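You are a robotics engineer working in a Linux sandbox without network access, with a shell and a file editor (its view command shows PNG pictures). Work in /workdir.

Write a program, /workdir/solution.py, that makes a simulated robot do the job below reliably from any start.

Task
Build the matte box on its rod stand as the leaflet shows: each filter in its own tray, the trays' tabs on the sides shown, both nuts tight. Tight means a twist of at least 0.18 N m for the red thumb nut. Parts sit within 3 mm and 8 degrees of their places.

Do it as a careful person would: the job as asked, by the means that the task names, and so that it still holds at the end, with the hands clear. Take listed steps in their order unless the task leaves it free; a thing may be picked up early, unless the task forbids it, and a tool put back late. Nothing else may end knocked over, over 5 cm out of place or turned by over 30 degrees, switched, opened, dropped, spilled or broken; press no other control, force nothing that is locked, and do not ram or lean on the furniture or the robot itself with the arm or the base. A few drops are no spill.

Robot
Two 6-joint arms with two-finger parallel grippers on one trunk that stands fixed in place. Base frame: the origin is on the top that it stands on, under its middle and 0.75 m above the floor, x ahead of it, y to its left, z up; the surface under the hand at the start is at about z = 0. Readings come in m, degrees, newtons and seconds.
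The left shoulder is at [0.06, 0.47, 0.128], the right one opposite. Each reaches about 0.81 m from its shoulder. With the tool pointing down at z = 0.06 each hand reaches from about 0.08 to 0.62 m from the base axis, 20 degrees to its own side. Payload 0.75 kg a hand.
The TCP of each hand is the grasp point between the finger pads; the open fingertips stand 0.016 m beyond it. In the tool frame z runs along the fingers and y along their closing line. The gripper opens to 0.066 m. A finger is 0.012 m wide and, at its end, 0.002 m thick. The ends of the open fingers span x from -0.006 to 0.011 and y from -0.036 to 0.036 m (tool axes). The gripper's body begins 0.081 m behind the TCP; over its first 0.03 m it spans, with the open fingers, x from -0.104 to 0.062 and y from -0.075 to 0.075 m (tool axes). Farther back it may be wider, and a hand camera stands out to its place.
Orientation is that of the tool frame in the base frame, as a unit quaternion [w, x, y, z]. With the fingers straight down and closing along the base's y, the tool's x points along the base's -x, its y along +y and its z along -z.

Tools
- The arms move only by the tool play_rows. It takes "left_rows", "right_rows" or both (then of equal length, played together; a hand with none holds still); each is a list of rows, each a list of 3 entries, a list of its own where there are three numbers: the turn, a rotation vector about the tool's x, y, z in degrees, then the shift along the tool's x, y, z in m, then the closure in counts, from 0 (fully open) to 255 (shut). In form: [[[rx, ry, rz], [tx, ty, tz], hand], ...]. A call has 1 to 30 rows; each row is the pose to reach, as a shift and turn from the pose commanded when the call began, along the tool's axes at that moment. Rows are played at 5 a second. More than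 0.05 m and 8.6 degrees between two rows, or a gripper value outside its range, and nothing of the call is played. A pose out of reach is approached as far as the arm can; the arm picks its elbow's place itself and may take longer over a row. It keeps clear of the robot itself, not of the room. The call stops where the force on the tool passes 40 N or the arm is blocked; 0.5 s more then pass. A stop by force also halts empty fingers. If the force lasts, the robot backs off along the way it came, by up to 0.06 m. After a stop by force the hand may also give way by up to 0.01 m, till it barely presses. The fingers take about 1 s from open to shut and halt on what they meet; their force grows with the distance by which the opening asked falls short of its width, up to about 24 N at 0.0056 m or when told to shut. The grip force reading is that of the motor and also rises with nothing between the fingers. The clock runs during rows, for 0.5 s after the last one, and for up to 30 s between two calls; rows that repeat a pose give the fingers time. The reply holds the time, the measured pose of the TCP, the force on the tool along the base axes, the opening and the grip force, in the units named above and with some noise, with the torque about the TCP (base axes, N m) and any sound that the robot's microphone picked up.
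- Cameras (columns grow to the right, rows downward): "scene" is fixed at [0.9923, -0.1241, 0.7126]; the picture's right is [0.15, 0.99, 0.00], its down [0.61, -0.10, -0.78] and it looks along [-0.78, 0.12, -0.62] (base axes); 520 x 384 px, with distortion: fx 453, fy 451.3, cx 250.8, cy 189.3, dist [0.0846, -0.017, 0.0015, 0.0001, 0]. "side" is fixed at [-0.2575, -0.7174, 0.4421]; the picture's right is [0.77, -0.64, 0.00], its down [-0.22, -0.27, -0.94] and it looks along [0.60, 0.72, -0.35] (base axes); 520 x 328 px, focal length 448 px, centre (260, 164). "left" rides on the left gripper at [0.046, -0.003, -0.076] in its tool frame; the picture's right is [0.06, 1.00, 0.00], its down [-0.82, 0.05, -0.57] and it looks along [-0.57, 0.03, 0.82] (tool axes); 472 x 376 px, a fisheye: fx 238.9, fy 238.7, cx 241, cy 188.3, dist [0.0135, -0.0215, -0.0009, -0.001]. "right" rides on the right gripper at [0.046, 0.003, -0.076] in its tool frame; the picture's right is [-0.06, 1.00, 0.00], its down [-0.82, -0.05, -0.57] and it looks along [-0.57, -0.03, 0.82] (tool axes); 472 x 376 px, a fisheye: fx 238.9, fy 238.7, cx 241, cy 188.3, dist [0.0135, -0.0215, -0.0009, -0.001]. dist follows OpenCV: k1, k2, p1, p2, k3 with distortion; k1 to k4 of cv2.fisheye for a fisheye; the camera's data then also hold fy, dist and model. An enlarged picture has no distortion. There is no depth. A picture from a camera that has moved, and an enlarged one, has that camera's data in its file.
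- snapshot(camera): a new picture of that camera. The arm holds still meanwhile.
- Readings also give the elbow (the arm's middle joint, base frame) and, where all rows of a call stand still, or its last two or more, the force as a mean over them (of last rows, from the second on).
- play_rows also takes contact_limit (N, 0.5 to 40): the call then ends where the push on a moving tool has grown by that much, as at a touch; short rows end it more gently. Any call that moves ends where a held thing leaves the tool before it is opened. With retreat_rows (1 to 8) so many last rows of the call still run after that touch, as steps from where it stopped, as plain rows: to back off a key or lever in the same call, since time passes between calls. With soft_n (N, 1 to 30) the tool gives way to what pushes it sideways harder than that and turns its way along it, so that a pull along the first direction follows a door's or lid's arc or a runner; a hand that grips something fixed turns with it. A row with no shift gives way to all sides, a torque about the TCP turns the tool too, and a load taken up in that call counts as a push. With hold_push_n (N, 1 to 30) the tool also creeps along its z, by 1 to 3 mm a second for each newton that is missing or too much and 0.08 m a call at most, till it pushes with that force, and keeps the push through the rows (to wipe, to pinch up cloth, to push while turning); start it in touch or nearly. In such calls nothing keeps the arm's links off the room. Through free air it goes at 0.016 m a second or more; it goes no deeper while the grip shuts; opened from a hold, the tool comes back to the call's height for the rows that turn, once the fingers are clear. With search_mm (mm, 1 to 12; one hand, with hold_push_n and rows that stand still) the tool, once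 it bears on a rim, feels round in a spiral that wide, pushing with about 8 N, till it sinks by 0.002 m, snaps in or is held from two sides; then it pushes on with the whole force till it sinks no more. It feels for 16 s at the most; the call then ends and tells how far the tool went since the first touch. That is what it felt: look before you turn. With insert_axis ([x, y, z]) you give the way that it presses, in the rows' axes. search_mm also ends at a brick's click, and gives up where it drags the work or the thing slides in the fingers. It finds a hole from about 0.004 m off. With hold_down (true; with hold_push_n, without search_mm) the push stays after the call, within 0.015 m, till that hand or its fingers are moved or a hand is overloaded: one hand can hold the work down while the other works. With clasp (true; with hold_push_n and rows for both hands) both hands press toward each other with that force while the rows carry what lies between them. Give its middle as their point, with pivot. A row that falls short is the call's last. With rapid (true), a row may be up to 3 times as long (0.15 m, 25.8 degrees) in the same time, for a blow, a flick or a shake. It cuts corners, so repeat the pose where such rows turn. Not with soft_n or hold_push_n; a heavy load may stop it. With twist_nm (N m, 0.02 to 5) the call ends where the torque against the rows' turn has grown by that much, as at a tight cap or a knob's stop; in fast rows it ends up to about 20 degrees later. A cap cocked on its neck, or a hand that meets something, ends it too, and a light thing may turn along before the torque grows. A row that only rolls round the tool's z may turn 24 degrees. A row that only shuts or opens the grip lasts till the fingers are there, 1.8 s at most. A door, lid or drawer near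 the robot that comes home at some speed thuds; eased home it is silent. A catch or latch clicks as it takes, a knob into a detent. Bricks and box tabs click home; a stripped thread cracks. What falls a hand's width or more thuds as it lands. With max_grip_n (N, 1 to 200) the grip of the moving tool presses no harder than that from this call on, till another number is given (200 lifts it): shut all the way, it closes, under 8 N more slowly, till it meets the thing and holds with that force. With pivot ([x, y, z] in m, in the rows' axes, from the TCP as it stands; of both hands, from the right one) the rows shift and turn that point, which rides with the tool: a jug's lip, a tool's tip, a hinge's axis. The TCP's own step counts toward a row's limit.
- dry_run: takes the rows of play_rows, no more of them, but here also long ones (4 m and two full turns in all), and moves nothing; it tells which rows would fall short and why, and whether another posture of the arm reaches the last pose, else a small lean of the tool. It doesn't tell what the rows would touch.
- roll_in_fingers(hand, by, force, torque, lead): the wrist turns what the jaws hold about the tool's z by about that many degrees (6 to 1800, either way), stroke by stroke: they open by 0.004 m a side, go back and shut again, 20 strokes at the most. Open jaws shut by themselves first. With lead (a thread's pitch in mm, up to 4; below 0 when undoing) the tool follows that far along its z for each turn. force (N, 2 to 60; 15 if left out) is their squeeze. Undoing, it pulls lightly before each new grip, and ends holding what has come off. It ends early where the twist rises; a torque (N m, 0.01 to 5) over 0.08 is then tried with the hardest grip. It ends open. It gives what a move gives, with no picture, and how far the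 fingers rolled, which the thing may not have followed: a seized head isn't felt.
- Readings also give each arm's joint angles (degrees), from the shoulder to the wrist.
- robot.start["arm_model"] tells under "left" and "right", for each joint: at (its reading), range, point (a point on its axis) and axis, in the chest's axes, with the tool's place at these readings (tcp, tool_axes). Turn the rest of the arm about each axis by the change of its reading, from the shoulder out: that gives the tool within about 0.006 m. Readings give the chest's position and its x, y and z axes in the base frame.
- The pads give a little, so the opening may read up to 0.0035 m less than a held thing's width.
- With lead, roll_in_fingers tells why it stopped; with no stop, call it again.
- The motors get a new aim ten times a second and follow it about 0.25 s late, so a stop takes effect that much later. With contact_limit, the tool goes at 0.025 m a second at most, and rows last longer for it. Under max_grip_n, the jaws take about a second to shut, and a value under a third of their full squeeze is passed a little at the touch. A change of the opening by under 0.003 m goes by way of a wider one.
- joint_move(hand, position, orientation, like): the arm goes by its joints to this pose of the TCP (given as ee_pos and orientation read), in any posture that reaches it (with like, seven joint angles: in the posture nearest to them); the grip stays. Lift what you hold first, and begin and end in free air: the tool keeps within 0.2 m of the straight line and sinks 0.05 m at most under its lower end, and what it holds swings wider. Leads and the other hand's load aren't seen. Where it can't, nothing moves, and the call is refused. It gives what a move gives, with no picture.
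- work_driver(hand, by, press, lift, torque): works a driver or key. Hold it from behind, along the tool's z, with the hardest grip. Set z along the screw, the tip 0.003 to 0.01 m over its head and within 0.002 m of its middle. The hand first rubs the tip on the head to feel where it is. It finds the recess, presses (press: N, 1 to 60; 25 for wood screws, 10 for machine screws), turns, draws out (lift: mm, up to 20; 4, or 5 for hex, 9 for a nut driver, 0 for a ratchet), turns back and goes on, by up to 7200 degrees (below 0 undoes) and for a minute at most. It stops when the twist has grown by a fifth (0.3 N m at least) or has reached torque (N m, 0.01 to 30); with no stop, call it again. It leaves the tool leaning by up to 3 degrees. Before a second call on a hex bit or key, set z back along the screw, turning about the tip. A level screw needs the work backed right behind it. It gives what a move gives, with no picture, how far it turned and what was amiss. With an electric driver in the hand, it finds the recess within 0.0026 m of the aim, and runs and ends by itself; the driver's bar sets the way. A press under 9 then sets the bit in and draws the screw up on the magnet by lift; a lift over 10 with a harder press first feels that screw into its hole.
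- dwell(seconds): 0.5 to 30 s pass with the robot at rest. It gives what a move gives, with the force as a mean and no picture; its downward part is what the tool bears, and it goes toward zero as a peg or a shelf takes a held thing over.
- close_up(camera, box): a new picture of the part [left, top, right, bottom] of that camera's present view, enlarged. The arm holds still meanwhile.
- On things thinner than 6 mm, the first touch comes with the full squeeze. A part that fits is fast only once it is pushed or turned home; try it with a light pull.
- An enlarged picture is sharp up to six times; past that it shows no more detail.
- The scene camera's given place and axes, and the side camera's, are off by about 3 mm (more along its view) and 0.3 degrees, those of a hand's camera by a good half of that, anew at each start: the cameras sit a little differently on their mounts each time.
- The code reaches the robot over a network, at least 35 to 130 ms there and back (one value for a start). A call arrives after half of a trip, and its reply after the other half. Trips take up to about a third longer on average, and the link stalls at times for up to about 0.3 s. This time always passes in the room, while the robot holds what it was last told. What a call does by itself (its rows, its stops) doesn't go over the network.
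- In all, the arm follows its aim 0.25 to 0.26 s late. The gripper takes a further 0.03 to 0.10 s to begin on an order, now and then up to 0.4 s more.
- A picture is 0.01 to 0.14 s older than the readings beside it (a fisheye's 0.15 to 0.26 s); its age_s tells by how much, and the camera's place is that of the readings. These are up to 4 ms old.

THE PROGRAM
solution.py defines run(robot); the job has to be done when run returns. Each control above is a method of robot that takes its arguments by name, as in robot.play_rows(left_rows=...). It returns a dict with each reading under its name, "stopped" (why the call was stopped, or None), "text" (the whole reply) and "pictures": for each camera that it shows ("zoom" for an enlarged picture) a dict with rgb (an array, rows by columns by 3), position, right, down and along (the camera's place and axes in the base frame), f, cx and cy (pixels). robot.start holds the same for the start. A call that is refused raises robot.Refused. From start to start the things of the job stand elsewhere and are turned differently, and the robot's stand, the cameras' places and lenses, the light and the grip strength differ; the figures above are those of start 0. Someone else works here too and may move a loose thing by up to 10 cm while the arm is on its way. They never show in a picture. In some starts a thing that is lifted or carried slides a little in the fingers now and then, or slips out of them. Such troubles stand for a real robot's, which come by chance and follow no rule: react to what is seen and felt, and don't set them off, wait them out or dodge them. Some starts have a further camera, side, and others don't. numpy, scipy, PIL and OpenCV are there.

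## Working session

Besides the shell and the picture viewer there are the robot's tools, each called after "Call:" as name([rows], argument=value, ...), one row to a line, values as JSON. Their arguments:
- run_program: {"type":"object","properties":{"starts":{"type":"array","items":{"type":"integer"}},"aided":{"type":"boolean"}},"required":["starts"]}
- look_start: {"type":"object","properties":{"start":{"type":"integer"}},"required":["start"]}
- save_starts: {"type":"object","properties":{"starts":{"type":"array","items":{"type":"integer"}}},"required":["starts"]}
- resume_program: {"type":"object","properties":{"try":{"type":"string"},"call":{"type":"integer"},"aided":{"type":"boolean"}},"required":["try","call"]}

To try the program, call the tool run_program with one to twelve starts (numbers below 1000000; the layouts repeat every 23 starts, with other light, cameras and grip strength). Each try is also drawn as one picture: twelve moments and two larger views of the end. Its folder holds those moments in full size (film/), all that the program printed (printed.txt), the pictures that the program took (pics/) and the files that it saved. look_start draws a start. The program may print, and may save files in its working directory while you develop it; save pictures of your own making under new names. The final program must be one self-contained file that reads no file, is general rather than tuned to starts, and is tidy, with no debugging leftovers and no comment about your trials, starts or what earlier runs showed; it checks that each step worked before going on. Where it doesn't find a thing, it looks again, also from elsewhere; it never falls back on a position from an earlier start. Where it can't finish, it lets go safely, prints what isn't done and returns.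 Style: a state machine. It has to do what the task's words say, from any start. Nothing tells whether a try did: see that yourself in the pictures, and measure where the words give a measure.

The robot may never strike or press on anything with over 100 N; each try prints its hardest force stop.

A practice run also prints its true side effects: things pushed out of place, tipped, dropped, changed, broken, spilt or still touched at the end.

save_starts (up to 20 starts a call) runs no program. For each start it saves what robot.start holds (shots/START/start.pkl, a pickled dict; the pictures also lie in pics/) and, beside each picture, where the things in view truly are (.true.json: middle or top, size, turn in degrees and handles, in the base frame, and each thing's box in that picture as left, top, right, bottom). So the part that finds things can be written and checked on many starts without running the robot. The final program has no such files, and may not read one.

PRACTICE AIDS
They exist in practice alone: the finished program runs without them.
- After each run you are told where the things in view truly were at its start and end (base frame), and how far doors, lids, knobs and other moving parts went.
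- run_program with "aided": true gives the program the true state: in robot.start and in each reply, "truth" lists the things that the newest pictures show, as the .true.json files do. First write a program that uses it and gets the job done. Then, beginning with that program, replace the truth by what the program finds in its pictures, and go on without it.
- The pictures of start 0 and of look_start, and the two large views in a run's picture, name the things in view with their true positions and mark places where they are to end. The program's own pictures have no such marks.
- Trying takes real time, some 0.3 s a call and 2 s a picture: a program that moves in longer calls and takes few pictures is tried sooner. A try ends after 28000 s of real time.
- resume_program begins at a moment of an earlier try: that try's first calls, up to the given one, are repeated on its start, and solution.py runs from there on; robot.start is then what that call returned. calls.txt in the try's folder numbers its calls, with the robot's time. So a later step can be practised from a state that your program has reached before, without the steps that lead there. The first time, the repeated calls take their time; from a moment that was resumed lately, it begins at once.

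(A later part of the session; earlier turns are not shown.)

```bash
cd /workdir && cat src/h_plan.py
```

```text
# ---------------------------------------------------------------- grips, and choosing among them

PINCH = np.array([4.2, 0.0, 13.0]) * MM
BACK_OFF = 0.04
RISE = 0.035
AMPLE = 11.5
PITCH = 1.0 * MM


class Grip:
    """A way to hold a thing (mm, degrees). Leaning above zero puts the camera under the wrist."""

    def __init__(self, point, closing, leaning, thickness, opening, cost=0.0):
        y = unit(closing)
        z = turn(y, -leaning)[:3, :3] @ -UP
        R = np.c_[np.cross(y, z), y, z]
        self.T = pose(R, np.array(point) * MM - R @ PINCH)
        self.thickness, self.opening, self.leaning, self.cost = thickness * MM, opening * MM, leaning, cost
        self.release = self.thickness + 9 * MM

    def solids(self, T, back=0.0):
        T = T @ self.T @ shift(0, 0, -back)
        return [(FINGERS[s], T @ shift(0, s * self.opening / 2, 0)) for s in SIDES] + [(HAND, T)]


def both_ways(point, axis, leanings, thickness, opening, cost=0.0, best=0):
    return [Grip(point, s * np.eye(3)["xy".index(axis)], a, thickness, opening, cost + 0.08 * abs(a - best))
            for s in SIDES for a in leanings]


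def nut_grips(leaning):
    return [Grip((0, 0, 9), turn("z", a)[:3, 0], leaning, 26, opening, 0.08 * abs(leaning - 20) + (opening < 40))
            for a in range(0, 360, 15) for opening in (46, 35)]


LEANINGS = (0, 12, -12, 24, -24, 36, -36, 48, -48)
GRIPS = {
    HOUSING: both_ways((11, 0, 100.5), "x", LEANINGS, 4.7, 34),
    TRAY: both_ways((0, 64.5, 117), "y", LEANINGS + (58, -58), 27, 46, best=-30),
    FILTER: both_ways((0, 0, 93), "x", LEANINGS, 4, 24),
    HOOD: both_ways((1.9, 0, 112), "x", LEANINGS, 19, 42) + both_ways((1.9, 0, 112), "y", LEANINGS, 44, 64, 2),
    FLAG: both_ways((-37, 0, 31), "y", LEANINGS, 40, 60) + both_ways((-37, 0, 32), "x", LEANINGS, 16, 32, 2),
}
NUT_GRIPS = [nut_grips(leaning) for leaning in (15, -15, 25, -25, 35, -35, 45, -45, 55, 0)]
CORNER_GRIPS = [Grip((0, s * 36, 88), (u, 0, 0), s * u * a, 4, 24, 0.02 * a)
                for s in SIDES for u in SIDES for a in (45, 60, 75, 88)]


class Stop:
    """A pose at which an arm takes a thing up or lets it go, and how far it rises straight from there."""

    def __init__(self, world, arm, thing, T, rise=RISE, letting_go=False):
        self.arm, self.thing, self.T, self.rise, self.letting_go = arm, thing, T, rise, letting_go
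        self.obstacles, self.eases, self.rooms = world.obstacles(arm, [thing], alone=True), {}, {}

    def postures(self, grip):
        poses = [self.T @ grip.T, self.T @ grip.T @ shift(0, 0, -BACK_OFF), shift(0, 0, self.rise) @ self.T @ grip.T]
        return [self.arm.posture_for(T, exact=False) for T in poses]

    def ease(self, grip):
        if grip not in self.eases:
            postures = self.postures(grip)
            ease = min(self.arm.kin.ease(q) for q in postures)
            self.eases[grip] = ease if ease < 0 or np.ptp(postures, axis=0).max() < 60 * DEG else -90.0
        return self.eases[grip]

    def room(self, grip):
        if grip not in self.rooms:
            width = grip.release if self.letting_go else grip.opening
            parts = [self.arm.parts(q, width) for q in self.postures(grip)]
            self.rooms[grip] = min(min(self.obstacles.clearance(solids[:2], 0.006), self.obstacles.clearance(solids[2:4], 0.012) - 0.004)
                                   for solids in parts)
        return self.rooms[grip]


def best_grip(grips, stops, beat=-np.inf):
    """The merit of the grip that suits all these stops best, and that grip; None if none has more merit than asked."""
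    hopes = []
    for grip in grips:
        ease = 15.0
        for stop in stops:
            ease = min(ease, stop.ease(grip)) if ease > 2 else ease
        if ease > 2:
            hopes.append((ease - grip.cost, grip))
    best = None
    for hope, grip in sorted(hopes, key=lambda item: -item[0]):
        if hope <= beat:
            break
        room = 0.008
        for stop in stops:
            room = min(room, stop.room(grip)) if room > 0.5 * MM else room
        merit = hope - 1.5 * max(0.0, 4 - room / MM)
        if room > 0.5 * MM and merit > beat:
            best, beat = grip, merit
    return beat, best


class Leg:
    """One carry: the arm, its grip, and the pose to which the thing goes."""

    def __init__(self, merit=-np.inf, start=None, grip=None, goal=None, kind=None, then=None):
        self.merit, self.grip, self.goal, self.kind, self.then = merit, grip, goal, kind, then
        if start is not None:
            self.arm, self.thing, self.rise = start.arm, start.thing, start.rise


def best_of(legs):
    return max(legs, key=lambda leg: leg.merit, default=Leg())


class Seat:
    """Where a part belongs on its host (mm): its place there, the height at which it meets its guides, the points of
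    it that meet them first, the play there, the side to come from, and the height at which it is let go."""

    def __init__(self, thing, host, place, entry, mates, play, aside=(0, 0), drop=0, degrees=0):
        self.thing, self.host, self.local = thing, host, shift(*np.array(place) * MM) @ turn("z", degrees)
        self.entry, self.mates, self.play, self.aside, self.drop = (np.array(v) * MM for v in (entry, mates, play, aside, drop))
        self.loose = 6 * MM * (thing.shape is NUT)

    def above(self, height, beside=(0, 0)):
        return self.host.T @ shift(*beside, height) @ self.local

    @property
    def T(self):
        return self.above(0.0)

    def turn_to(self, T):
        """Takes the heading of this pose, for a part that may sit either way round."""
        if self.thing.shape in (NUT, FILTER):
            degrees = heading(inv(self.T) @ T)
            self.local = self.local @ turn("z", degrees if self.thing.shape is NUT else 180 * round(degrees / 180))

    def offset(self, height=0.0, beside=(0, 0)):
        """How far the mating points are from where they should be at this height, along the part's axes."""
        return apply(inv(self.above(height, beside)) @ self.thing.T, self.mates) - self.mates

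    @property
    def height(self):
        return self.offset()[:, 2].max()

    @property
    def engaged(self):
        """Whether the part is in its guides."""
        return (np.abs(self.offset()[:, :2]) < self.play + 2 * MM).all() and self.height < self.entry - 1.5 * MM


class Swing:
    """The longest free stroke, clockwise from one heading to another, that an arm with this lean can give a nut."""

    def __init__(self, world, seat, arm, leaning):
        self.seat, self.arm, self.height = seat, arm, 0.0
        self.grip, self.first, self.last = Grip((0, 0, 9), (1, 0, 0), leaning, 26, 35), 0, 0
        obstacles, postures = world.obstacles(arm, [seat.thing], alone=True), []
        for degrees in range(0, 360, 5):
            q = arm.posture_for(self.tool(degrees), exact=False)
            parts = arm.parts(q, self.grip.opening) if arm.kin.ease(q) > 3 else None
            free = parts and obstacles.clearance(parts[:2], 0.003) > 0.002 and obstacles.clearance(parts[2:4], 0.006) > 0.005
            postures.append(q if free else None)
        run = 0
        for k in range(144):
            q, before = postures[k % 72], postures[(k - 1) % 72]
            run = run + 5 if q is not None and before is not None and np.abs(q - before).max() < 14 * DEG else 0
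            if run > self.first - self.last:
                self.first, self.last = 5 * k, 5 * k - run
        self.height, self.lead = max(seat.height, 0.0), (self.first - self.last) / 360 * PITCH

    def tool(self, degrees):
        return self.seat.above(self.height) @ turn("z", degrees) @ self.grip.T

    def arc(self, a, b, step=7.5):
        headings = np.linspace(a, b, 1 + int(np.ceil(abs(b - a) / step)))[1:]
        return [self.arm.posture_for(self.tool(degrees)) for degrees in headings]


class Planner(Finder):
    def carry(self, thing, start, end, kind):
        """The best leg between two stops. A nut may arrive turned any way."""
        if thing.shape is not NUT:
            merit, grip = best_grip(GRIPS[thing.shape], [start, end])
            return Leg(merit, start, grip, end.T, kind)
        best = Leg()
        for grips in NUT_GRIPS:
            merit, first = best_grip(grips, [start], best.merit)
            other, second = best_grip(grips, [end], best.merit) if first else (0, None)
            if second:
                best = Leg(min(merit, other), start, first, end.T @ second.T @ inv(first.T), kind)
            if best.merit > AMPLE:
                break
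        return best

    def rests(self, thing):
        """Free places between the two arms at which a thing may be put down."""
        obstacles = self.obstacles(self.left, [thing, self.board], alone=True)
        shoulders = np.array([T[:2, 3] for _, T in self.trunk[:2]])
        places = sorted(product(np.arange(-0.238, 0.03, 0.02), np.arange(-0.22, 0.23, 0.02)),
                        key=lambda place: np.linalg.norm(shoulders - place, axis=1).max())
        poses = [self.stand.T @ shift(0.024, 0, 0.04) @ turn("z", a) for a in (90, -90) if thing is self.housing]
        for degrees in (0,) if thing.shape is NUT else range(0, 360, 45):
            chosen = []
            for place in places:
                T = shift(*place) @ turn("z", degrees)
                if (len(chosen) < (8 if thing.shape is NUT else 3) and all(gap(T, other)[0] > 0.07 for other in chosen)
                        and (ground(apply(T, thing.shape.points), -0.005) == 0).all()
                        and obstacles.clearance([(thing.shape, shift(0, 0, 0.01) @ T)], 0.02) > (0.019 if thing.shape is NUT else 0.011)):
                    chosen.append(T)
            poses += chosen
        return poses

    def by_way_of_rest(self, thing, starts, ends):
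        best = Leg()
        for T in self.rests(thing):
            takes = [Stop(self, arm, thing, T) for arm in self.arms]
            second = best_of(self.carry(thing, take, end, "fit") for take, end in zip(takes, ends))
            if second.merit > best.merit:
                first = best_of(self.carry(thing, start, take, "rest") for start, take in zip(starts, takes))
                first.merit = min(first.merit, second.merit + 1)
                best = best_of([best, first])
            if best.merit > AMPLE:
                break
        return best

    def meeting(self, thing, giver, grip, taker, other):
        """The best pose in the air at which one hand can take a thing from the other, and its merit."""
        best = (-np.inf, None)
        for x, y, z, degrees in product((-0.2, -0.12), (0.0, 0.07, 0.14), (0.17,), range(0, 360, 30)):
            T = shift(x, y, z) @ turn("z", degrees)
            postures = [(arm, arm.posture_for(T @ g.T @ shift(0, 0, -back), exact=False))
                        for arm, g in ((giver, grip), (taker, other)) for back in (0, BACK_OFF)]
            ease = min(arm.kin.ease(q) for arm, q in postures)
            if ease > max(best[0], 2):
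                solids = [arm.parts(q, 0.03)[:4] for arm, q in postures[::2]]
                if (self.obstacles(giver, [thing], alone=True).clearance(solids[0] + solids[1]) > 0.02
                        and Obstacles(solids[0]).clearance(solids[1][3:]) > 0.025):
                    best = (ease, T)
        return best

    def by_way_of_hands(self, thing, start, end):
        """A leg that ends in the other hand. A filter may arrive either way round."""
        best = Leg()
        for degrees in (0, 180):
            goal = Stop(self, end.arm, thing, end.T @ turn("z", degrees), end.rise, True)
            for grip, other in product(CORNER_GRIPS, GRIPS[FILTER]):
                merit = min(best_grip([grip], [start])[0], best_grip([other], [goal])[0] + 2)
                if merit > best.merit and all(Obstacles(grip.solids(shift(0, 0, 1), a)).clearance(other.solids(shift(0, 0, 1), b)) > 0.01
                                              for a, b in ((0, 0), (0, BACK_OFF), (BACK_OFF, 0))):
                    ease, T = self.meeting(thing, start.arm, grip, end.arm, other)
                    best = best_of([best, Leg(min(merit, ease), start, grip, T, "pass", Leg(0, goal, other, goal.T, "fit"))])
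        return best

    def ends(self, seat, thing):
        return [Stop(self, arm, thing, seat.above(seat.drop), seat.entry + 0.022 - seat.drop, True) for arm in self.arms]

    def pair_off(self, one, other):
        """Gives each stud the nut that is easiest to bring to it."""
        merits = []
        for _ in range(2):
            legs = [self.plan(seat) for seat in (one, other)]
            merits.append(min(leg.merit - 5 * (leg.kind != "fit") for leg in legs))
            if merits[-1] > 5 or merits[-1] > merits[0]:
                return
            one.thing, other.thing = other.thing, one.thing

    def out_of_the_way(self, seat, studs):
        """A leg that moves a nut which the mounted housing would put out of reach, or None."""
        starts = {stud.thing: [Stop(self, arm, stud.thing, stud.thing.T) for arm in self.arms] for stud in studs}
        self.everything.append(Thing("housing", HOUSING, seat.T))
        legs = []
        for nut, stops in starts.items():
            later = (self.carry(nut, Stop(self, end.arm, nut, nut.T), end, "fit") for stud in studs for end in self.ends(stud, nut))
            if not any(leg.merit > 3 for leg in later):
                legs.append(self.by_way_of_rest(nut, stops, self.ends(studs[0], nut)))
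        self.everything.pop()
        return best_of(legs) if best_of(legs).merit > 3 else None

    def best_swing(self, seat):
        swings = [Swing(self, seat, arm, s * leaning) for arm in self.arms for s in SIDES for leaning in (14, 20, 27, 35)]
        return max(swings, key=lambda swing: swing.first - swing.last - 0.3 * abs(swing.grip.leaning))

    def plan(self, seat):
        """The next leg on a part's way to its seat."""
        thing = seat.thing
        rise = seat.entry + 0.015 - seat.offset()[:, 2].min() if seat.engaged else RISE
        starts = [Stop(self, arm, thing, thing.T, rise) for arm in self.arms]
        ends = self.ends(seat, thing)
        best = best_of(self.carry(thing, start, end, "fit") for start, end in zip(starts, ends))
        if best.merit < 5:
            if thing.shape is FILTER:
                detour = best_of(self.by_way_of_hands(thing, start, end) for start, end in zip(starts, ends[::-1]))
            else:
                detour = self.by_way_of_rest(thing, starts, ends) if thing.shape in (HOUSING, HOOD, NUT) else Leg()
            best = detour if detour.merit > best.merit + 4 else best
        return best


def seats_of(kit):
    """The steps of the leaflet, in its order."""
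    def ends(x, y):
        return [(x, -y, 0), (x, y, 0)]

    return [Seat(kit.housing, kit.stand, (-18, 0, 40), 20.5, ends(-32, 28), (0.7, 0.7)),
            *(Seat(nut, kit.stand, (-50, y, 46), 14.5, [(0, 0, 0)], (1.0, 1.0), drop=7) for nut, y in zip(kit.nuts, (28, -28))),
            Seat(kit.blue, kit.housing, (19, 0, 6), 100, ends(0, 56), (0.7, 1.0)),
            Seat(kit.grey, kit.blue, (0, 0, 5.4), 100.6, ends(0, 50), (0.7, 1.0), (0, -14), drop=9),
            Seat(kit.yellow, kit.housing, (32.9, 0, 6), 100, ends(0, 56), (0.7, 1.0), (10, 0), degrees=180),
            Seat(kit.orange, kit.yellow, (0, 0, 5.4), 100.6, ends(0, 50), (0.7, 1.0), (-6, -14), drop=9),
            Seat(kit.hood, kit.housing, (73.95, 0, 6), 100, ends(-30.15, 56), (0.8, 1.0), (10, 0)),
            Seat(kit.flag, kit.hood, (38.9, 0, 105), 17, ends(-37, 16), (0.5, 0.6))]
```

```bash
cd /workdir && cat src/f_arm.py src/e_kin.py
```

```text
# ---------------------------------------------------------------- the arms: where they truly are, and moving them

OPEN = 0.066
FRICTION = np.array([0.22, 0.56, 0.48, 0.25, 0.15, 0.17]) * DEG
JOINT_SPREAD = np.array([2.5, 1.0, 1.5, 4.0, 3.0, 3.0]) * DEG
UNITS = np.r_[[MM] * 3, [DEG] * 3]


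def pose_error(A, B):
    """The shift and the turn, along the axes of their common frame, that take pose A to pose B."""
    return np.r_[B[:3, 3] - A[:3, 3], matrix_rotvec(B[:3, :3] @ A[:3, :3].T)]


def displaced(T, error):
    return pose(rotvec_matrix(error[3:]) @ T[:3, :3], T[:3, 3] + error[:3])


def closure(width):
    return int(round(255 * (1 - np.clip(width / OPEN, 0, 1))))


def read_pose(reply, name):
    w, x, y, z = reply[name + "_orientation"]
    return pose(Rotation.from_quat([x, y, z, w]).as_matrix(), reply[name + "_ee_pos"])


class Arm:
    """One arm. Postures are joint angles as read; poses are true ones, in the board's frame."""

    def __init__(self, name, start):
        self.name = name
        self.kin = Kinematics(start["arm_model"][name], np.array(start["chest position"]))
        self.base, self.offsets = np.eye(4), np.zeros(6)
        self.doubt = np.diag(np.r_[[0.0] * 6, JOINT_SPREAD ** 2])
        self.fixes, self.last_fix = [], None
        self.aim, self.bias, self.count, self.drift = None, np.zeros(6), 0, np.inf
        self.goal, self.lead = None, np.zeros(6)
        self.lens = start["pictures"][name]
        self.q = None
        self.update(start)
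        self.home = self.q
        self.given_mount = inv(self.kin.forward(self.q)) @ camera_pose(self.lens)
        self.mount = Link(self.given_mount)

    def update(self, reply):
        self.width, self.squeeze = reply[self.name + "_width"], reply[self.name + "_grip_force"]
        self.read(self.kin.from_reading(reply[self.name + "_joint angles"]), read_pose(reply, self.name), 0.04)

    def read(self, q, T, trust):
        """Takes the posture that agrees best with the angles and the pose as read."""
        scale = np.r_[[0.12] * 3, [0.07] * 3] * UNITS
        J, error = self.kin.jacobian(q) / scale[:, None], pose_error(self.kin.forward(q), T) / scale
        self.now = q + np.linalg.solve(J.T @ J + np.eye(6) / (trust * DEG) ** 2, J.T @ error)
        if self.q is None or np.abs(pose_error(self.kin.forward(self.q), T) / scale).max() > 3.3:
            self.renew()

    def renew(self):
        """Begins a new estimate of the tool's pose from the readings."""
        self.q = self.now
        T, J = self.pose_at(self.q), self.sensitivity(self.q)
        kept = self.nearness(T) ** 2
        variance = np.diag(J @ self.doubt @ J.T) / UNITS ** 2 + np.r_[[2.0] * 3, [0.4] * 3] ** 2
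        spread = np.sqrt((1 - kept) * variance + kept * (self.last_fix[2] ** 2 if kept else 0))
        self.spread = spread[:3].max() + 0.6, spread[3:].max() + 0.15
        self.tool = Link(T, self.spread)

    @property
    def T(self):
        return self.pose_at(self.now)

    @property
    def chain(self):
        return [self.tool]

    def model(self, q):
        return self.base @ self.kin.forward(q + self.offsets)

    def sensitivity(self, q):
        """How the tool's pose changes with the base's pose and with the joints' offsets."""
        J = np.hstack([np.eye(6), np.kron(np.eye(2), self.base[:3, :3]) @ self.kin.jacobian(q + self.offsets)])
        J[:3, 3:6] = np.cross(np.eye(3), self.model(q)[:3, 3] - self.base[:3, 3]).T
        return J

    def nearness(self, T):
        """How much of what the last picture showed of the model's error holds at this pose."""
        if self.last_fix is None:
            return 0.0
        distance, angle = gap(self.last_fix[1], T)
        return np.exp(-0.5 * ((distance / 0.12) ** 2 + (angle / 30) ** 2))

    def local_error(self, T):
        if self.last_fix is None:
            return np.zeros(6)
        q, seen, _ = self.last_fix
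        return self.nearness(T) * pose_error(self.model(q), seen)

    def pose_at(self, q):
        T = self.model(q)
        return displaced(T, self.local_error(T))

    def posture_for(self, T, exact=True):
        """The posture that brings the tool to a pose, or None."""
        q = self.kin.inverse(inv(self.base) @ (displaced(T, -self.local_error(T)) if exact else T))
        return None if q is None else wrap((q - self.offsets) / DEG) * DEG

    def parts(self, q, width):
        """The arm's solids and their poses in a posture."""
        elbow, wrist, axes, T = self.kin.frames(q + self.offsets)
        T = self.base @ T
        solids = [(FINGERS[s], T @ shift(0, s * width / 2, 0)) for s in SIDES] + [(HAND, T)]
        for shape, a, b in ((FOREARM, elbow, wrist), (UPPER_ARM, self.kin.shoulder, elbow)):
            along = unit(b - a)
            solids.append((shape, self.base @ pose(np.c_[np.cross(axes[1], along), axes[1], along], a)))
        return solids

    def sag(self, q):
        """By how much the joints hang below their aims."""
        elbow, wrist, axes, T = self.kin.frames(q)
        out = np.cross(axes[1], UP)
        hand = T[:3, 3] - 0.1 * T[:3, 2]
        return np.array([0, SAG[0] * ((elbow - self.kin.shoulder) @ out) + SAG[1] * ((hand - self.kin.shoulder) @ out),
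                         SAG[2] * ((hand - elbow) @ out), 0, 0, 0]) * DEG


SAG = (1.0, 2.0, 1.8)


def calibrate(arms):
    """Fits the robot's place on the board and the joints' offsets to all poses that pictures have shown."""
    for scale in (300, 60, 20, 20):
        base = arms[0].base
        H = np.diag(np.r_[np.array([300, 300, 1.5, 0.15, 0.15, 60]) * UNITS, JOINT_SPREAD, JOINT_SPREAD] ** -2.0)
        level = pose_error(base, shift(*base[:2, 3], TABLE) @ turn("z", heading(base)))
        g = H @ np.r_[level, -arms[0].offsets, -arms[1].offsets]
        for k, arm in enumerate(arms):
            columns = np.r_[0:6, 6 * k + 6:6 * k + 12]
            J = np.hstack([np.zeros((3, 6)), arm.kin.jacobian(arm.home + arm.offsets)[:3]])
            error = (arm.kin.forward(arm.home) - arm.kin.forward(arm.home + arm.offsets))[:3, 3]
            terms = [(J, error, np.eye(3) / (7 * MM) ** 2)]
            terms += [(arm.sensitivity(q), pose_error(arm.model(q), T), weight) for q, T, weight in arm.fixes]
            for J, error, weight in terms:
                weight = weight / (1 + error @ weight @ error / scale)
                H[np.ix_(columns, columns)] += J.T @ weight @ J
                g[columns] += J.T @ weight @ error
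        covariance = np.linalg.inv(H)
        step = covariance @ g
        for k, arm in enumerate(arms):
            columns = np.r_[0:6, 6 * k + 6:6 * k + 12]
            arm.base, arm.offsets = displaced(base, step[:6]), arm.offsets + step[columns[6:]]
            arm.doubt = covariance[np.ix_(columns, columns)]


TABLE = -11 * MM


class Driver:
    """Plays joint paths as rows, with the joints' sag and friction made up for."""

    def __init__(self, robot):
        self.robot = robot
        self.arms = self.left, self.right = Arm("left", robot.start), Arm("right", robot.start)
        self.reply = robot.start

    def call(self, tool, **arguments):
        reply = getattr(self.robot, tool)(**arguments)
        if "left_width" in reply:
            self.reply = reply
            for arm in self.arms:
                arm.update(reply)
        return reply

    def anchor(self, arm):
        """Makes the commanded pose a known one. The hand has to be in free air."""
        arm.aim = np.clip(arm.now - arm.sag(arm.now), *arm.kin.limits.T)
        T = arm.kin.forward(arm.aim)
        x, y, z, w = Rotation.from_matrix(T[:3, :3]).as_quat()
        self.call("joint_move", hand=arm.name, position=T[:3, 3].tolist(), orientation=[w, x, y, z])
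        arm.bias, arm.drift = np.zeros(6), 0

    def play(self, arm, aims, counts=None, **options):
        """Sends these aims; tells whether all were played."""
        counts = [arm.count] * len(aims) if counts is None else counts
        poses, closures, last = [], [], arm.aim
        for aim, count in zip(aims, counts):
            distance, angle = gap(arm.kin.forward(last), arm.kin.forward(aim))
            n = 1 + int(max(distance / 0.042, angle / 8.4))
            poses += [last + (aim - last) * k / n for k in range(1, n + 1)]
            closures += [int(count)] * n
            last = aim
        for first in range(0, len(poses), 30):
            back = inv(arm.kin.forward(arm.aim))
            twists = [to_twist(back @ arm.kin.forward(q)) for q in poses[first:first + 30]]
            rows = [[(v[3:] / DEG).tolist(), v[:3].tolist(), c] for v, c in zip(twists, closures[first:first + 30])]
            reply = self.call("play_rows", **{arm.name + "_rows": rows}, **options)
            arm.aim, arm.count, arm.drift = poses[first + len(rows) - 1], rows[-1][2], arm.drift + 1
            if reply["stopped"]:
                arm.aim, arm.drift = arm.now - arm.sag(arm.now), np.inf
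                return False
        return True

    def aims_along(self, arm, path, onward=False):
        """The aims for a list of postures. Onward, the joints go on from the last path as if it had not ended."""
        aims = []
        if not onward:
            arm.goal, arm.lead = arm.now, np.zeros(6)
        for q in path:
            moves = np.abs(q - arm.goal) > 0.08 * DEG
            arm.lead = np.where(moves, np.sign(q - arm.goal) * FRICTION, arm.lead)
            arm.goal = np.where(moves, q, arm.goal)
            aims.append(np.clip(q - arm.sag(q) + arm.bias + arm.lead, *arm.kin.limits.T))
        return aims

    def follow(self, arm, path, exact=False, rest=True, onward=False, **options):
        """Moves along a list of postures. With rest, the joints are left without strain at its end."""
        aims = self.aims_along(arm, path, onward)
        aims += [aims[-1]] * 2 + [aims[-1] - arm.lead] * rest
        if exact:
            options["soft_n"] = 30
        return self.play(arm, aims, **options)

    def correct(self, arm, error):
        """Shifts all later aims by what makes up for this error of the tool's pose."""
        J = arm.sensitivity(arm.now)[:, 6:] / UNITS[:, None]
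        arm.bias += np.linalg.solve(J.T @ J + np.eye(6) / (4 * DEG) ** 2, J.T @ (error / UNITS))
        arm.bias = np.clip(arm.bias, -1.5 * DEG, 1.5 * DEG)

    def grip(self, arm, width):
        if closure(width) != arm.count:
            if arm.aim is None:
                self.anchor(arm)
            self.play(arm, [arm.aim] * 3, [closure(width)] * 3)
# ---------------------------------------------------------------- the arms' geometry

def rot_y(a):
    return np.array([[np.cos(a), 0, np.sin(a)], [0, 1, 0], [-np.sin(a), 0, np.cos(a)]])


def rot_z(a):
    return np.array([[np.cos(a), -np.sin(a), 0], [np.sin(a), np.cos(a), 0], [0, 0, 1]])


class Kinematics:
    """Six joints (radians): waist, shoulder, elbow, forearm roll, wrist pitch, wrist roll."""

    MOVING = [0, 1, 3, 4, 5, 6]

    def __init__(self, model, chest):
        points = np.array(model["point"]) + chest
        self.shoulder, elbow, wrist = points[1], points[3], points[5]
        self.upper = np.linalg.norm(elbow - self.shoulder)
        self.fore = np.linalg.norm(wrist - elbow)
        self.hand = np.linalg.norm(np.array(model["tcp"]) + chest - wrist)
        side = np.sign(model["axis"][0][2])
        self.signs = np.array([side, 1, 1, side, 1, side])
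        self.limits = np.sort(np.array(model["range"])[self.MOVING] * self.signs[:, None], axis=1) * DEG
        at = self.from_reading(model["at"])
        out = (elbow - self.shoulder) @ rot_z(at[0])
        self.crank = np.arctan2(out[0], out[2]) - at[1]

    def from_reading(self, angles):
        return np.array(angles, float)[self.MOVING] * self.signs * DEG

    def frames(self, q):
        """The elbow, the wrist, the joints' axes and the tool's pose."""
        waist = rot_z(q[0])
        forearm = waist @ rot_y(q[1] + q[2])
        rolled = forearm @ rot_z(q[3])
        R = rolled @ rot_y(q[4]) @ rot_z(q[5])
        elbow = self.shoulder + self.upper * (waist @ rot_y(q[1] + self.crank))[:, 2]
        wrist = elbow + self.fore * forearm[:, 2]
        axes = np.array([UP, waist[:, 1], waist[:, 1], forearm[:, 2], rolled[:, 1], R[:, 2]])
        return elbow, wrist, axes, pose(R, wrist + self.hand * R[:, 2])

    def forward(self, q):
        return self.frames(q)[3]

    def jacobian(self, q):
        """The tool's shift and turn (base axes) for a turn of each joint."""
        elbow, wrist, axes, T = self.frames(q)
        centres = np.array([self.shoulder, self.shoulder, elbow, wrist, wrist, wrist])
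        return np.vstack([np.cross(axes, T[:3, 3] - centres).T, axes.T])

    def inverse(self, T, near=None):
        """The joints for a pose, whatever their limits, or None where the arm is too short."""
        x, y, z = T[:3, 3] - self.hand * T[:3, 2] - self.shoulder
        reach2 = x * x + y * y + z * z
        bend = (reach2 - self.upper ** 2 - self.fore ** 2) / (2 * self.upper * self.fore)
        if abs(bend) > 1:
            return None
        bend = np.arccos(bend)
        upper = np.arctan2(np.hypot(x, y), z) - np.arctan2(self.fore * np.sin(bend), self.upper + self.fore * np.cos(bend))
        waist = np.arctan2(y, x)
        W = (rot_z(waist) @ rot_y(upper + bend)).T @ T[:3, :3]
        q = np.array([waist, upper - self.crank, bend + self.crank, np.arctan2(W[1, 2], W[0, 2]),
                      np.arccos(np.clip(W[2, 2], -1, 1)), np.arctan2(W[2, 1], -W[2, 0])])
        if near is not None:
            q = near + wrap((q - near) / DEG) * DEG
        return q

    def ease(self, q):
        """How far (degrees) a posture is from the joints' limits, the stretched arm and the straight wrist."""
        if q is None:
            return -90.0
        room = np.r_[q - self.limits[:, 0], self.limits[:, 1] - q, (q[2] - self.crank - 14 * DEG) / 2, q[4] - 15 * DEG]
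        return room.min() / DEG
```

```bash
cd /workdir && cat src/g_world.py
```

```text
# ---------------------------------------------------------------- the world: things, free ways and looks

DOWN = np.diag([-1.0, 1.0, -1.0])
UNKNOWN = Shape([box(-340, 160, -450, 450, -400, 140)])


class Thing:
    """A shape that lies on the board, sits in a part or rides on a hand. A firm one is known well enough to steer by."""

    def __init__(self, name, shape, T=None, firm=False):
        self.name, self.shape, self.firm = name, shape, firm
        self.link, self.parent, self.grip = None if T is None else Link(T), None, None
        self.last_seen = None

    @property
    def holder(self):
        return self.parent if isinstance(self.parent, Arm) else None

    @property
    def chain(self):
        return (self.parent.chain if self.parent else []) + [self.link]

    @property
    def T(self):
        return self.parent.T @ self.link.T if self.parent else self.link.T

    @property
    def middle(self):
        return apply(self.T, self.shape.middle)

    def put(self, T, parent=None):
        self.link, self.parent = Link(inv(parent.T) @ T if parent else T), parent

    def lose(self):
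        self.last_seen, self.link, self.parent, self.firm = self.middle, None, None, False


def on_board(x, y, degrees=-90):
    return shift(x * MM, y * MM, 0) @ turn("z", degrees)


def ground(points, rim=0.0):
    """The height of the board or the table under these points."""
    return np.where((np.abs(points[..., :2]) < BOARD.high[:2] + rim).all(-1), 0.0, TABLE)


class Obstacles:
    def __init__(self, solids):
        self.shapes = [shape for shape, _ in solids]
        self.backs = [inv(T) for _, T in solids]
        self.middles = np.array([apply(T, shape.middle) for shape, T in solids])
        self.radii = np.array([shape.radius for shape in self.shapes])

    def clearance(self, solids, enough=0.03):
        for shape, T in solids:
            enough = min(enough, apply(T, shape.points)[:, 2].min() - TABLE)
            middle = apply(T, shape.middle)
            for k in np.flatnonzero(np.linalg.norm(self.middles - middle, axis=1) - self.radii < shape.radius + enough):
                other, inside = self.shapes[k], apply(self.backs[k], middle)
                if np.linalg.norm(inside - np.clip(inside, other.low, other.high)) < shape.radius + enough:
                    enough = clearance(shape, other, self.backs[k] @ T, enough)
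        return enough


class World(Driver):
    """Knows where things are, keeps the arms clear of them, and looks at them."""

    def __init__(self, robot):
        super().__init__(robot)
        self.board = Thing("board", BOARD, np.eye(4), True)
        self.stand = Thing("rod stand", STAND, on_board(-110, -5), True)
        self.leaflet = Thing("leaflet", LEAFLET, np.eye(4), True)
        self.blue = Thing("blue tray", TRAY, on_board(-160, 150), True)
        self.yellow = Thing("yellow tray", TRAY, on_board(-160, 208, 90), True)
        self.orange = Thing("orange filter", FILTER, on_board(-160, 262), True)
        self.grey = Thing("grey filter", FILTER, on_board(-160, 312), True)
        self.housing, self.hood, self.flag = Thing("housing", HOUSING), Thing("hood", HOOD), Thing("flag", FLAG)
        self.nuts = [Thing("first nut", NUT), Thing("second nut", NUT)]
        self.racks = {thing: Thing("rack", TRAY_RACK if thing.shape is TRAY else FILTER_RACK, thing.T, True)
                      for thing in (self.blue, self.yellow, self.orange, self.grey)}
        self.everything = [self.board, self.stand, self.leaflet, self.blue, self.yellow, self.orange, self.grey,
                           self.housing, self.hood, self.flag, *self.nuts, *self.racks.values(),
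                           Thing("flag holder", FLAG_HOLDER, on_board(10, -235.2), True),
                           Thing("flag rest", FLAG_REST, on_board(10, -295.4), True)]

    @property
    def things(self):
        return [thing for thing in self.everything if thing.link is not None]

    @property
    def trunk(self):
        return [(ARM_BASE, arm.base @ shift(*arm.kin.shoulder)) for arm in self.arms] + [(POLE, self.left.base)]

    def other(self, arm):
        return self.right if arm is self.left else self.left

    def held(self, arm):
        return next((thing for thing in self.everything if thing.holder is arm), None)

    # ---- free ways

    def obstacles(self, arm, without=(), alone=False, more=()):
        other = self.other(arm)
        solids = [(t.shape, t.T) for t in self.things if t.holder is not arm and t not in without and not (alone and t.holder)]
        solids += self.trunk
        if any(thing.link is None and thing.last_seen is None for thing in (self.housing, self.hood)):
            solids.append((UNKNOWN, np.eye(4)))
        return Obstacles(solids + list(more) + ([] if alone else other.parts(other.now, other.width)))

    def moving(self, arm, q, width=None, load=True):
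        """What moves with the hand, but for the upper arm."""
        solids = arm.parts(q, arm.width if width is None else width)[:4]
        return solids + [(t.shape, solids[2][1] @ t.link.T) for t in self.things if load and t.holder is arm]

    def between(self, arm, a, b, step=(0.012, 5)):
        distance, angle = gap(arm.model(a), arm.model(b))
        n = 1 + int(max(distance / step[0], angle / step[1], np.abs(b - a).max() / DEG / step[1]))
        return [a + (b - a) * k / n for k in range(1, n + 1)]

    def route(self, arm, goal, margin=0.025, widening=0.25):
        """The corners of a free way from the present posture to another, or None. Its margin is less near its ends."""
        obstacles, ends = self.obstacles(arm), [arm.now, goal]
        places = np.array([arm.model(q)[:3, 3] for q in ends])
        room = np.array([obstacles.clearance(self.moving(arm, q)) for q in ends]) - 3 * MM

        def free(q):
            need = min(margin, (room + widening * np.linalg.norm(places - arm.model(q)[:3, 3], axis=1)).min())
            return arm.kin.ease(q) > -3 and obstacles.clearance(self.moving(arm, q), need + MM) >= need

        nodes, known, random = list(ends), {}, np.random.default_rng(1)
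        for attempt in range(6):
            while True:
                costs = np.linalg.norm((np.array(nodes)[:, None] - np.array(nodes)) * (1, 1, 1, 0.5, 0.5, 0.2), axis=2) + 0.05
                for (i, j), is_free in known.items():
                    costs[i, j] = costs[j, i] = costs[i, j] if is_free else 0
                before = dijkstra(costs, indices=0, return_predecessors=True)[1]
                if before[1] < 0:
                    break
                way = [1]
                while way[0]:
                    way.insert(0, before[way[0]])
                for i, j in zip(way, way[1:]):
                    if (i, j) not in known:
                        known[i, j] = known[j, i] = all(free(q) for q in random.permutation(self.between(arm, nodes[i], nodes[j])))
                    if not known[i, j]:
                        break
                else:
                    return [nodes[k] for k in way[1:]]
            poses = [shift(0, 0, 0.04 * (attempt + 1)) @ arm.model(q) for q in ends]
            poses += [arm.model(q) @ shift(0, 0, -0.04 * (attempt + 1)) for q in ends]
            for _ in range(10):
                T = arm.model(ends[0] + (ends[1] - ends[0]) * random.choice([0, 0, 1, 1, random.random()]))
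                inward = unit((apply(arm.base, arm.kin.shoulder) - T[:3, 3]) * (1, 1, 0))
                way = UP * random.uniform(0.03, 0.2) + inward * random.uniform(0, 0.1) + random.normal(0, 0.02 * attempt, 3)
                poses.append(shift(*way) @ T)
            nodes += [q for q in (arm.posture_for(T, exact=False) for T in poses) if q is not None and free(q)]
        return self.route(arm, goal, 0.015, 0.03) if widening > 0.1 else None

    def travel(self, arm, goal, pace=1.0):
        """Goes to a posture by a free way; tells whether it got there."""
        corners = self.route(arm, goal)
        if corners is None:
            return False
        if arm.drift > 8:
            self.anchor(arm)
        arm.bias = np.zeros(6)
        path = [q for a, b in zip([arm.now] + corners, corners) for q in self.between(arm, a, b, (0.035 * pace, 7 * pace))]
        done = self.follow(arm, path)
        return bool(done and gap(arm.T, arm.pose_at(goal))[0] < 0.02)

    def slide(self, arm, T, step=0.01, **options):
        """Moves the tool along a straight line."""
        here = arm.T
        distance, angle = gap(here, T)
        n = 1 + int(max(distance / step, angle / 4))
        path = [arm.posture_for(blend(here, T, k / n)) for k in range(1, n + 1)]
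        return all(q is not None for q in path) and self.follow(arm, path, exact=True, **options)

    def park(self, arm):
        """Folds the arm back over its own base."""
        side = np.sign(arm.kin.shoulder[1])
        postures = [np.array([side * waist, -35, 100, 0, 100, 0]) * DEG for waist in (10, 45, 80)]
        if min(np.abs(q - arm.now).max() for q in postures) < 5 * DEG:
            return True
        obstacles = self.obstacles(arm)
        return any(obstacles.clearance(self.moving(arm, q)) > 0.02 and self.travel(arm, q) for q in postures)

    def visit(self, arm, goal):
        """Travels; the other arm makes way if need be."""
        other = self.other(arm)
        if goal is None:
            return False
        crowded = Obstacles(other.parts(other.now, other.width)).clearance(self.moving(arm, goal)[2:4], 0.03) < 0.025
        if self.held(other) is None and (crowded or self.route(arm, goal) is None):
            self.park(other)
        return self.travel(arm, goal)

    # ---- looks

    def view_posture(self, arm, point, wishes, seen=None, but=None, avoid=()):
        """The first posture from which the camera sees a point. A wish is (heading, dip, distance, roll)."""
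        other = self.other(arm)
        busy = self.held(other) is not None
        obstacles = self.obstacles(arm, alone=not busy, more=avoid)
        solids = [(t.shape, t.T) for t in self.things if t not in (self.board, but)] + other.parts(other.now, other.width) * busy
        best = (0.3, None)
        for azimuth, dip, distance, roll in wishes:
            sight = turn("z", azimuth) @ turn("y", dip)
            R = (sight @ turn("x", roll) @ turn("y", -70))[:3, :3] @ DOWN
            eye = point - distance * sight[:3, 0]
            q = arm.posture_for(pose(R, eye - R @ arm.mount.T[:3, 3]), exact=False)
            if arm.kin.ease(q) < 4:
                continue
            shown = np.ones(1 if seen is None else len(seen), bool)
            for shape, T in solids if seen is not None else ():
                shown &= ~shape.blocks(apply(inv(T), seen), apply(inv(T), eye))
            if shown.mean() > best[0] and obstacles.clearance(self.moving(arm, q, OPEN)) >= 0.025:
                best = (shown.mean(), q)
                if shown.mean() > 0.8:
                    break
        return best[1]

    def bodies(self, fitted):
        bodies = [Body(t.shape, t.chain, t.firm or t in fitted) for t in self.things]
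        for arm in self.arms:
            bodies += [Body(shape, [arm.tool, Link(inv(arm.model(arm.q)) @ T)], False) for shape, T in arm.parts(arm.q, arm.width)]
        bodies += [Body(shape, [Link(T)], False) for shape, T in self.trunk]
        return bodies

    def picture(self, arm, data, fitted=()):
        arm.read(arm.now, camera_pose(data) @ inv(arm.given_mount), 1.0)
        picture = Picture(data, [arm.tool, arm.mount], self.bodies(fitted))
        picture.arm, picture.tool = arm, arm.tool
        return picture

    def snapshot(self, arm, fitted=()):
        return self.picture(arm, self.call("snapshot", camera=arm.name)["pictures"][arm.name], fitted)

    def close_up(self, arm, points, fitted=()):
        """An enlarged picture of the region of these points, or None if they lie outside the view."""
        view = Picture(arm.lens, [Link(arm.tool.T), arm.mount])
        uv = view.pixels(points)
        uv = uv[view.inside(uv, 0)]
        if not len(uv):
            return None
        half = np.clip(np.ptp(uv, axis=0).max() / 2 + 6, 38, view.size.min() / 2 - 2)
        u, v = np.clip((uv.min(0) + uv.max(0)) / 2, half + 1, view.size - half - 1)
        reply = self.call("close_up", camera=arm.name, box=[int(u - half), int(v - half), int(u + half), int(v + half)])
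        return self.picture(arm, reply["pictures"]["zoom"], fitted)

    def learn(self, fit):
        """Keeps what a fit tells of the hands' true poses."""
        for arm in self.arms:
            if arm.tool in fit.columns:
                spread = fit.spread(arm.tool)
                arm.last_fix = (arm.q, arm.tool.T, spread)
                if spread[:3].max() < 2.5 and spread[3:].max() < 0.5:
                    k, axes = fit.columns[arm.tool], np.kron(np.eye(2), arm.tool.T[:3, :3])
                    covariance = axes @ fit.covariance[k:k + 6, k:k + 6] @ axes.T + np.diag(np.r_[[1.2] * 3, [0.25] * 3] * UNITS) ** 2
                    apart = [fix for fix in arm.fixes if np.abs(fix[0] - arm.q).max() > 4 * DEG]
                    arm.fixes = apart[-30:] + [(arm.q, arm.tool.T, np.linalg.inv(covariance))]
        calibrate(self.arms)

    def orient(self, arm):
        """Takes a picture and finds the hand's true pose from the firm things in it."""
        picture, tool, rough = self.snapshot(arm), arm.tool, arm.spread[1] > 0.9
        fit = None if rough else Fit([picture], (4, 2.5, 1.5, 1), 7)
        if rough or fit.merit() < 0.55:
            starts = [tool.T] * (not rough)
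            for degrees, tolerance in ((8, 6), (3, 3)) if rough else ((2, 3),):
                tool.T = tool.expected
                aim_camera(picture, tool, degrees, np.arange(-(degrees // 3), degrees // 3 + 1) * 3, tolerance)
                starts.append(tool.T)
            fit = best_fit([picture], tool, starts, (6, 4, 2.5, 1.5, 1), 7, shakes=(12, 6) if rough else ())
        picture.sure = fit.merit() > (0.55 if rough else 0.42)
        note("orient", picture, fit)
        if picture.sure:
            self.learn(fit)
        else:
            tool.T = tool.expected
        return picture

    def fit_mount(self, arm):
        """Finds how the camera sits on the hand from the fingers in its picture."""
        arm.mount.trust(((1.4, 1.4, 2.5), 0.2))
        picture = Picture(arm.lens, [arm.mount], [Body(FINGERS[s], [Link(shift(0, s * arm.width / 2, 0))]) for s in SIDES])
        marks, maps = marks_of([picture], 3), picture.orientation_maps(4)
        points = np.vstack([apply(inv(arm.mount.T) @ m.body.T, m.points[m.outline]) for m in marks])
        bins = direction_bins(np.vstack([m.project()[1][m.outline] for m in marks]))
        shifts = np.array(list(product(range(-5, 6), range(-5, 6), (-4, 0, 4)))) * MM
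        u, v = np.round(picture.lens(points - shifts[:, None])).astype(int).transpose(2, 0, 1)
        arm.mount.T = arm.mount.T @ shift(*shifts[maps[bins, v, u].sum(1).argmax()])
        Fit([picture], (3, 2, 1, 1), 3)
        arm.mount.trust(None)

    def find_board(self):
        """The likely places of the robot in the board's frame, from the fixed cameras; the best first."""
        place, cameras = Link(np.eye(4)), [name for name in ("scene", "side") if name in self.robot.start["pictures"]]
        bodies = [Body(t.shape, [place, t.link], t.firm) for t in self.things]
        for arm in self.arms:
            bodies += [Body(shape, [Link(inv(arm.base) @ T)], False) for shape, T in arm.parts(arm.now, arm.width)]
        shots = [self.call("snapshot", camera=name)["pictures"][name] for name in cameras]
        pictures = [Picture(data, [Link(camera_pose(data))], bodies) for data in shots]
        poses = [shift(x, y, -TABLE) @ turn("z", a) for x in (0.33, 0.48) for y in (-0.15, 0, 0.15) for a in range(-16, 17, 4)]
        guesses = []
        for T in distinct(search(pictures, place, poses, 0.16, 0.005, 4), 0.03, 5, 3):
            place.T = T
            place.trust(((20, 20, 1), (0.1, 0.1, 3)))
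            guesses.append((Fit(pictures, (4, 2.5, 1.5)).support(width=1.8)[0], inv(place.T)))
        return [T for _, T in sorted(guesses, key=lambda guess: -guess[0])]

    def rebase(self, base):
        for arm in self.arms:
            arm.base, arm.offsets, arm.fixes, arm.last_fix = base, np.zeros(6), [], None
            arm.doubt = np.diag(np.r_[np.array([8, 8, 1, 0.1, 0.1, 0.5]) * UNITS, JOINT_SPREAD] ** 2)
            arm.renew()
```

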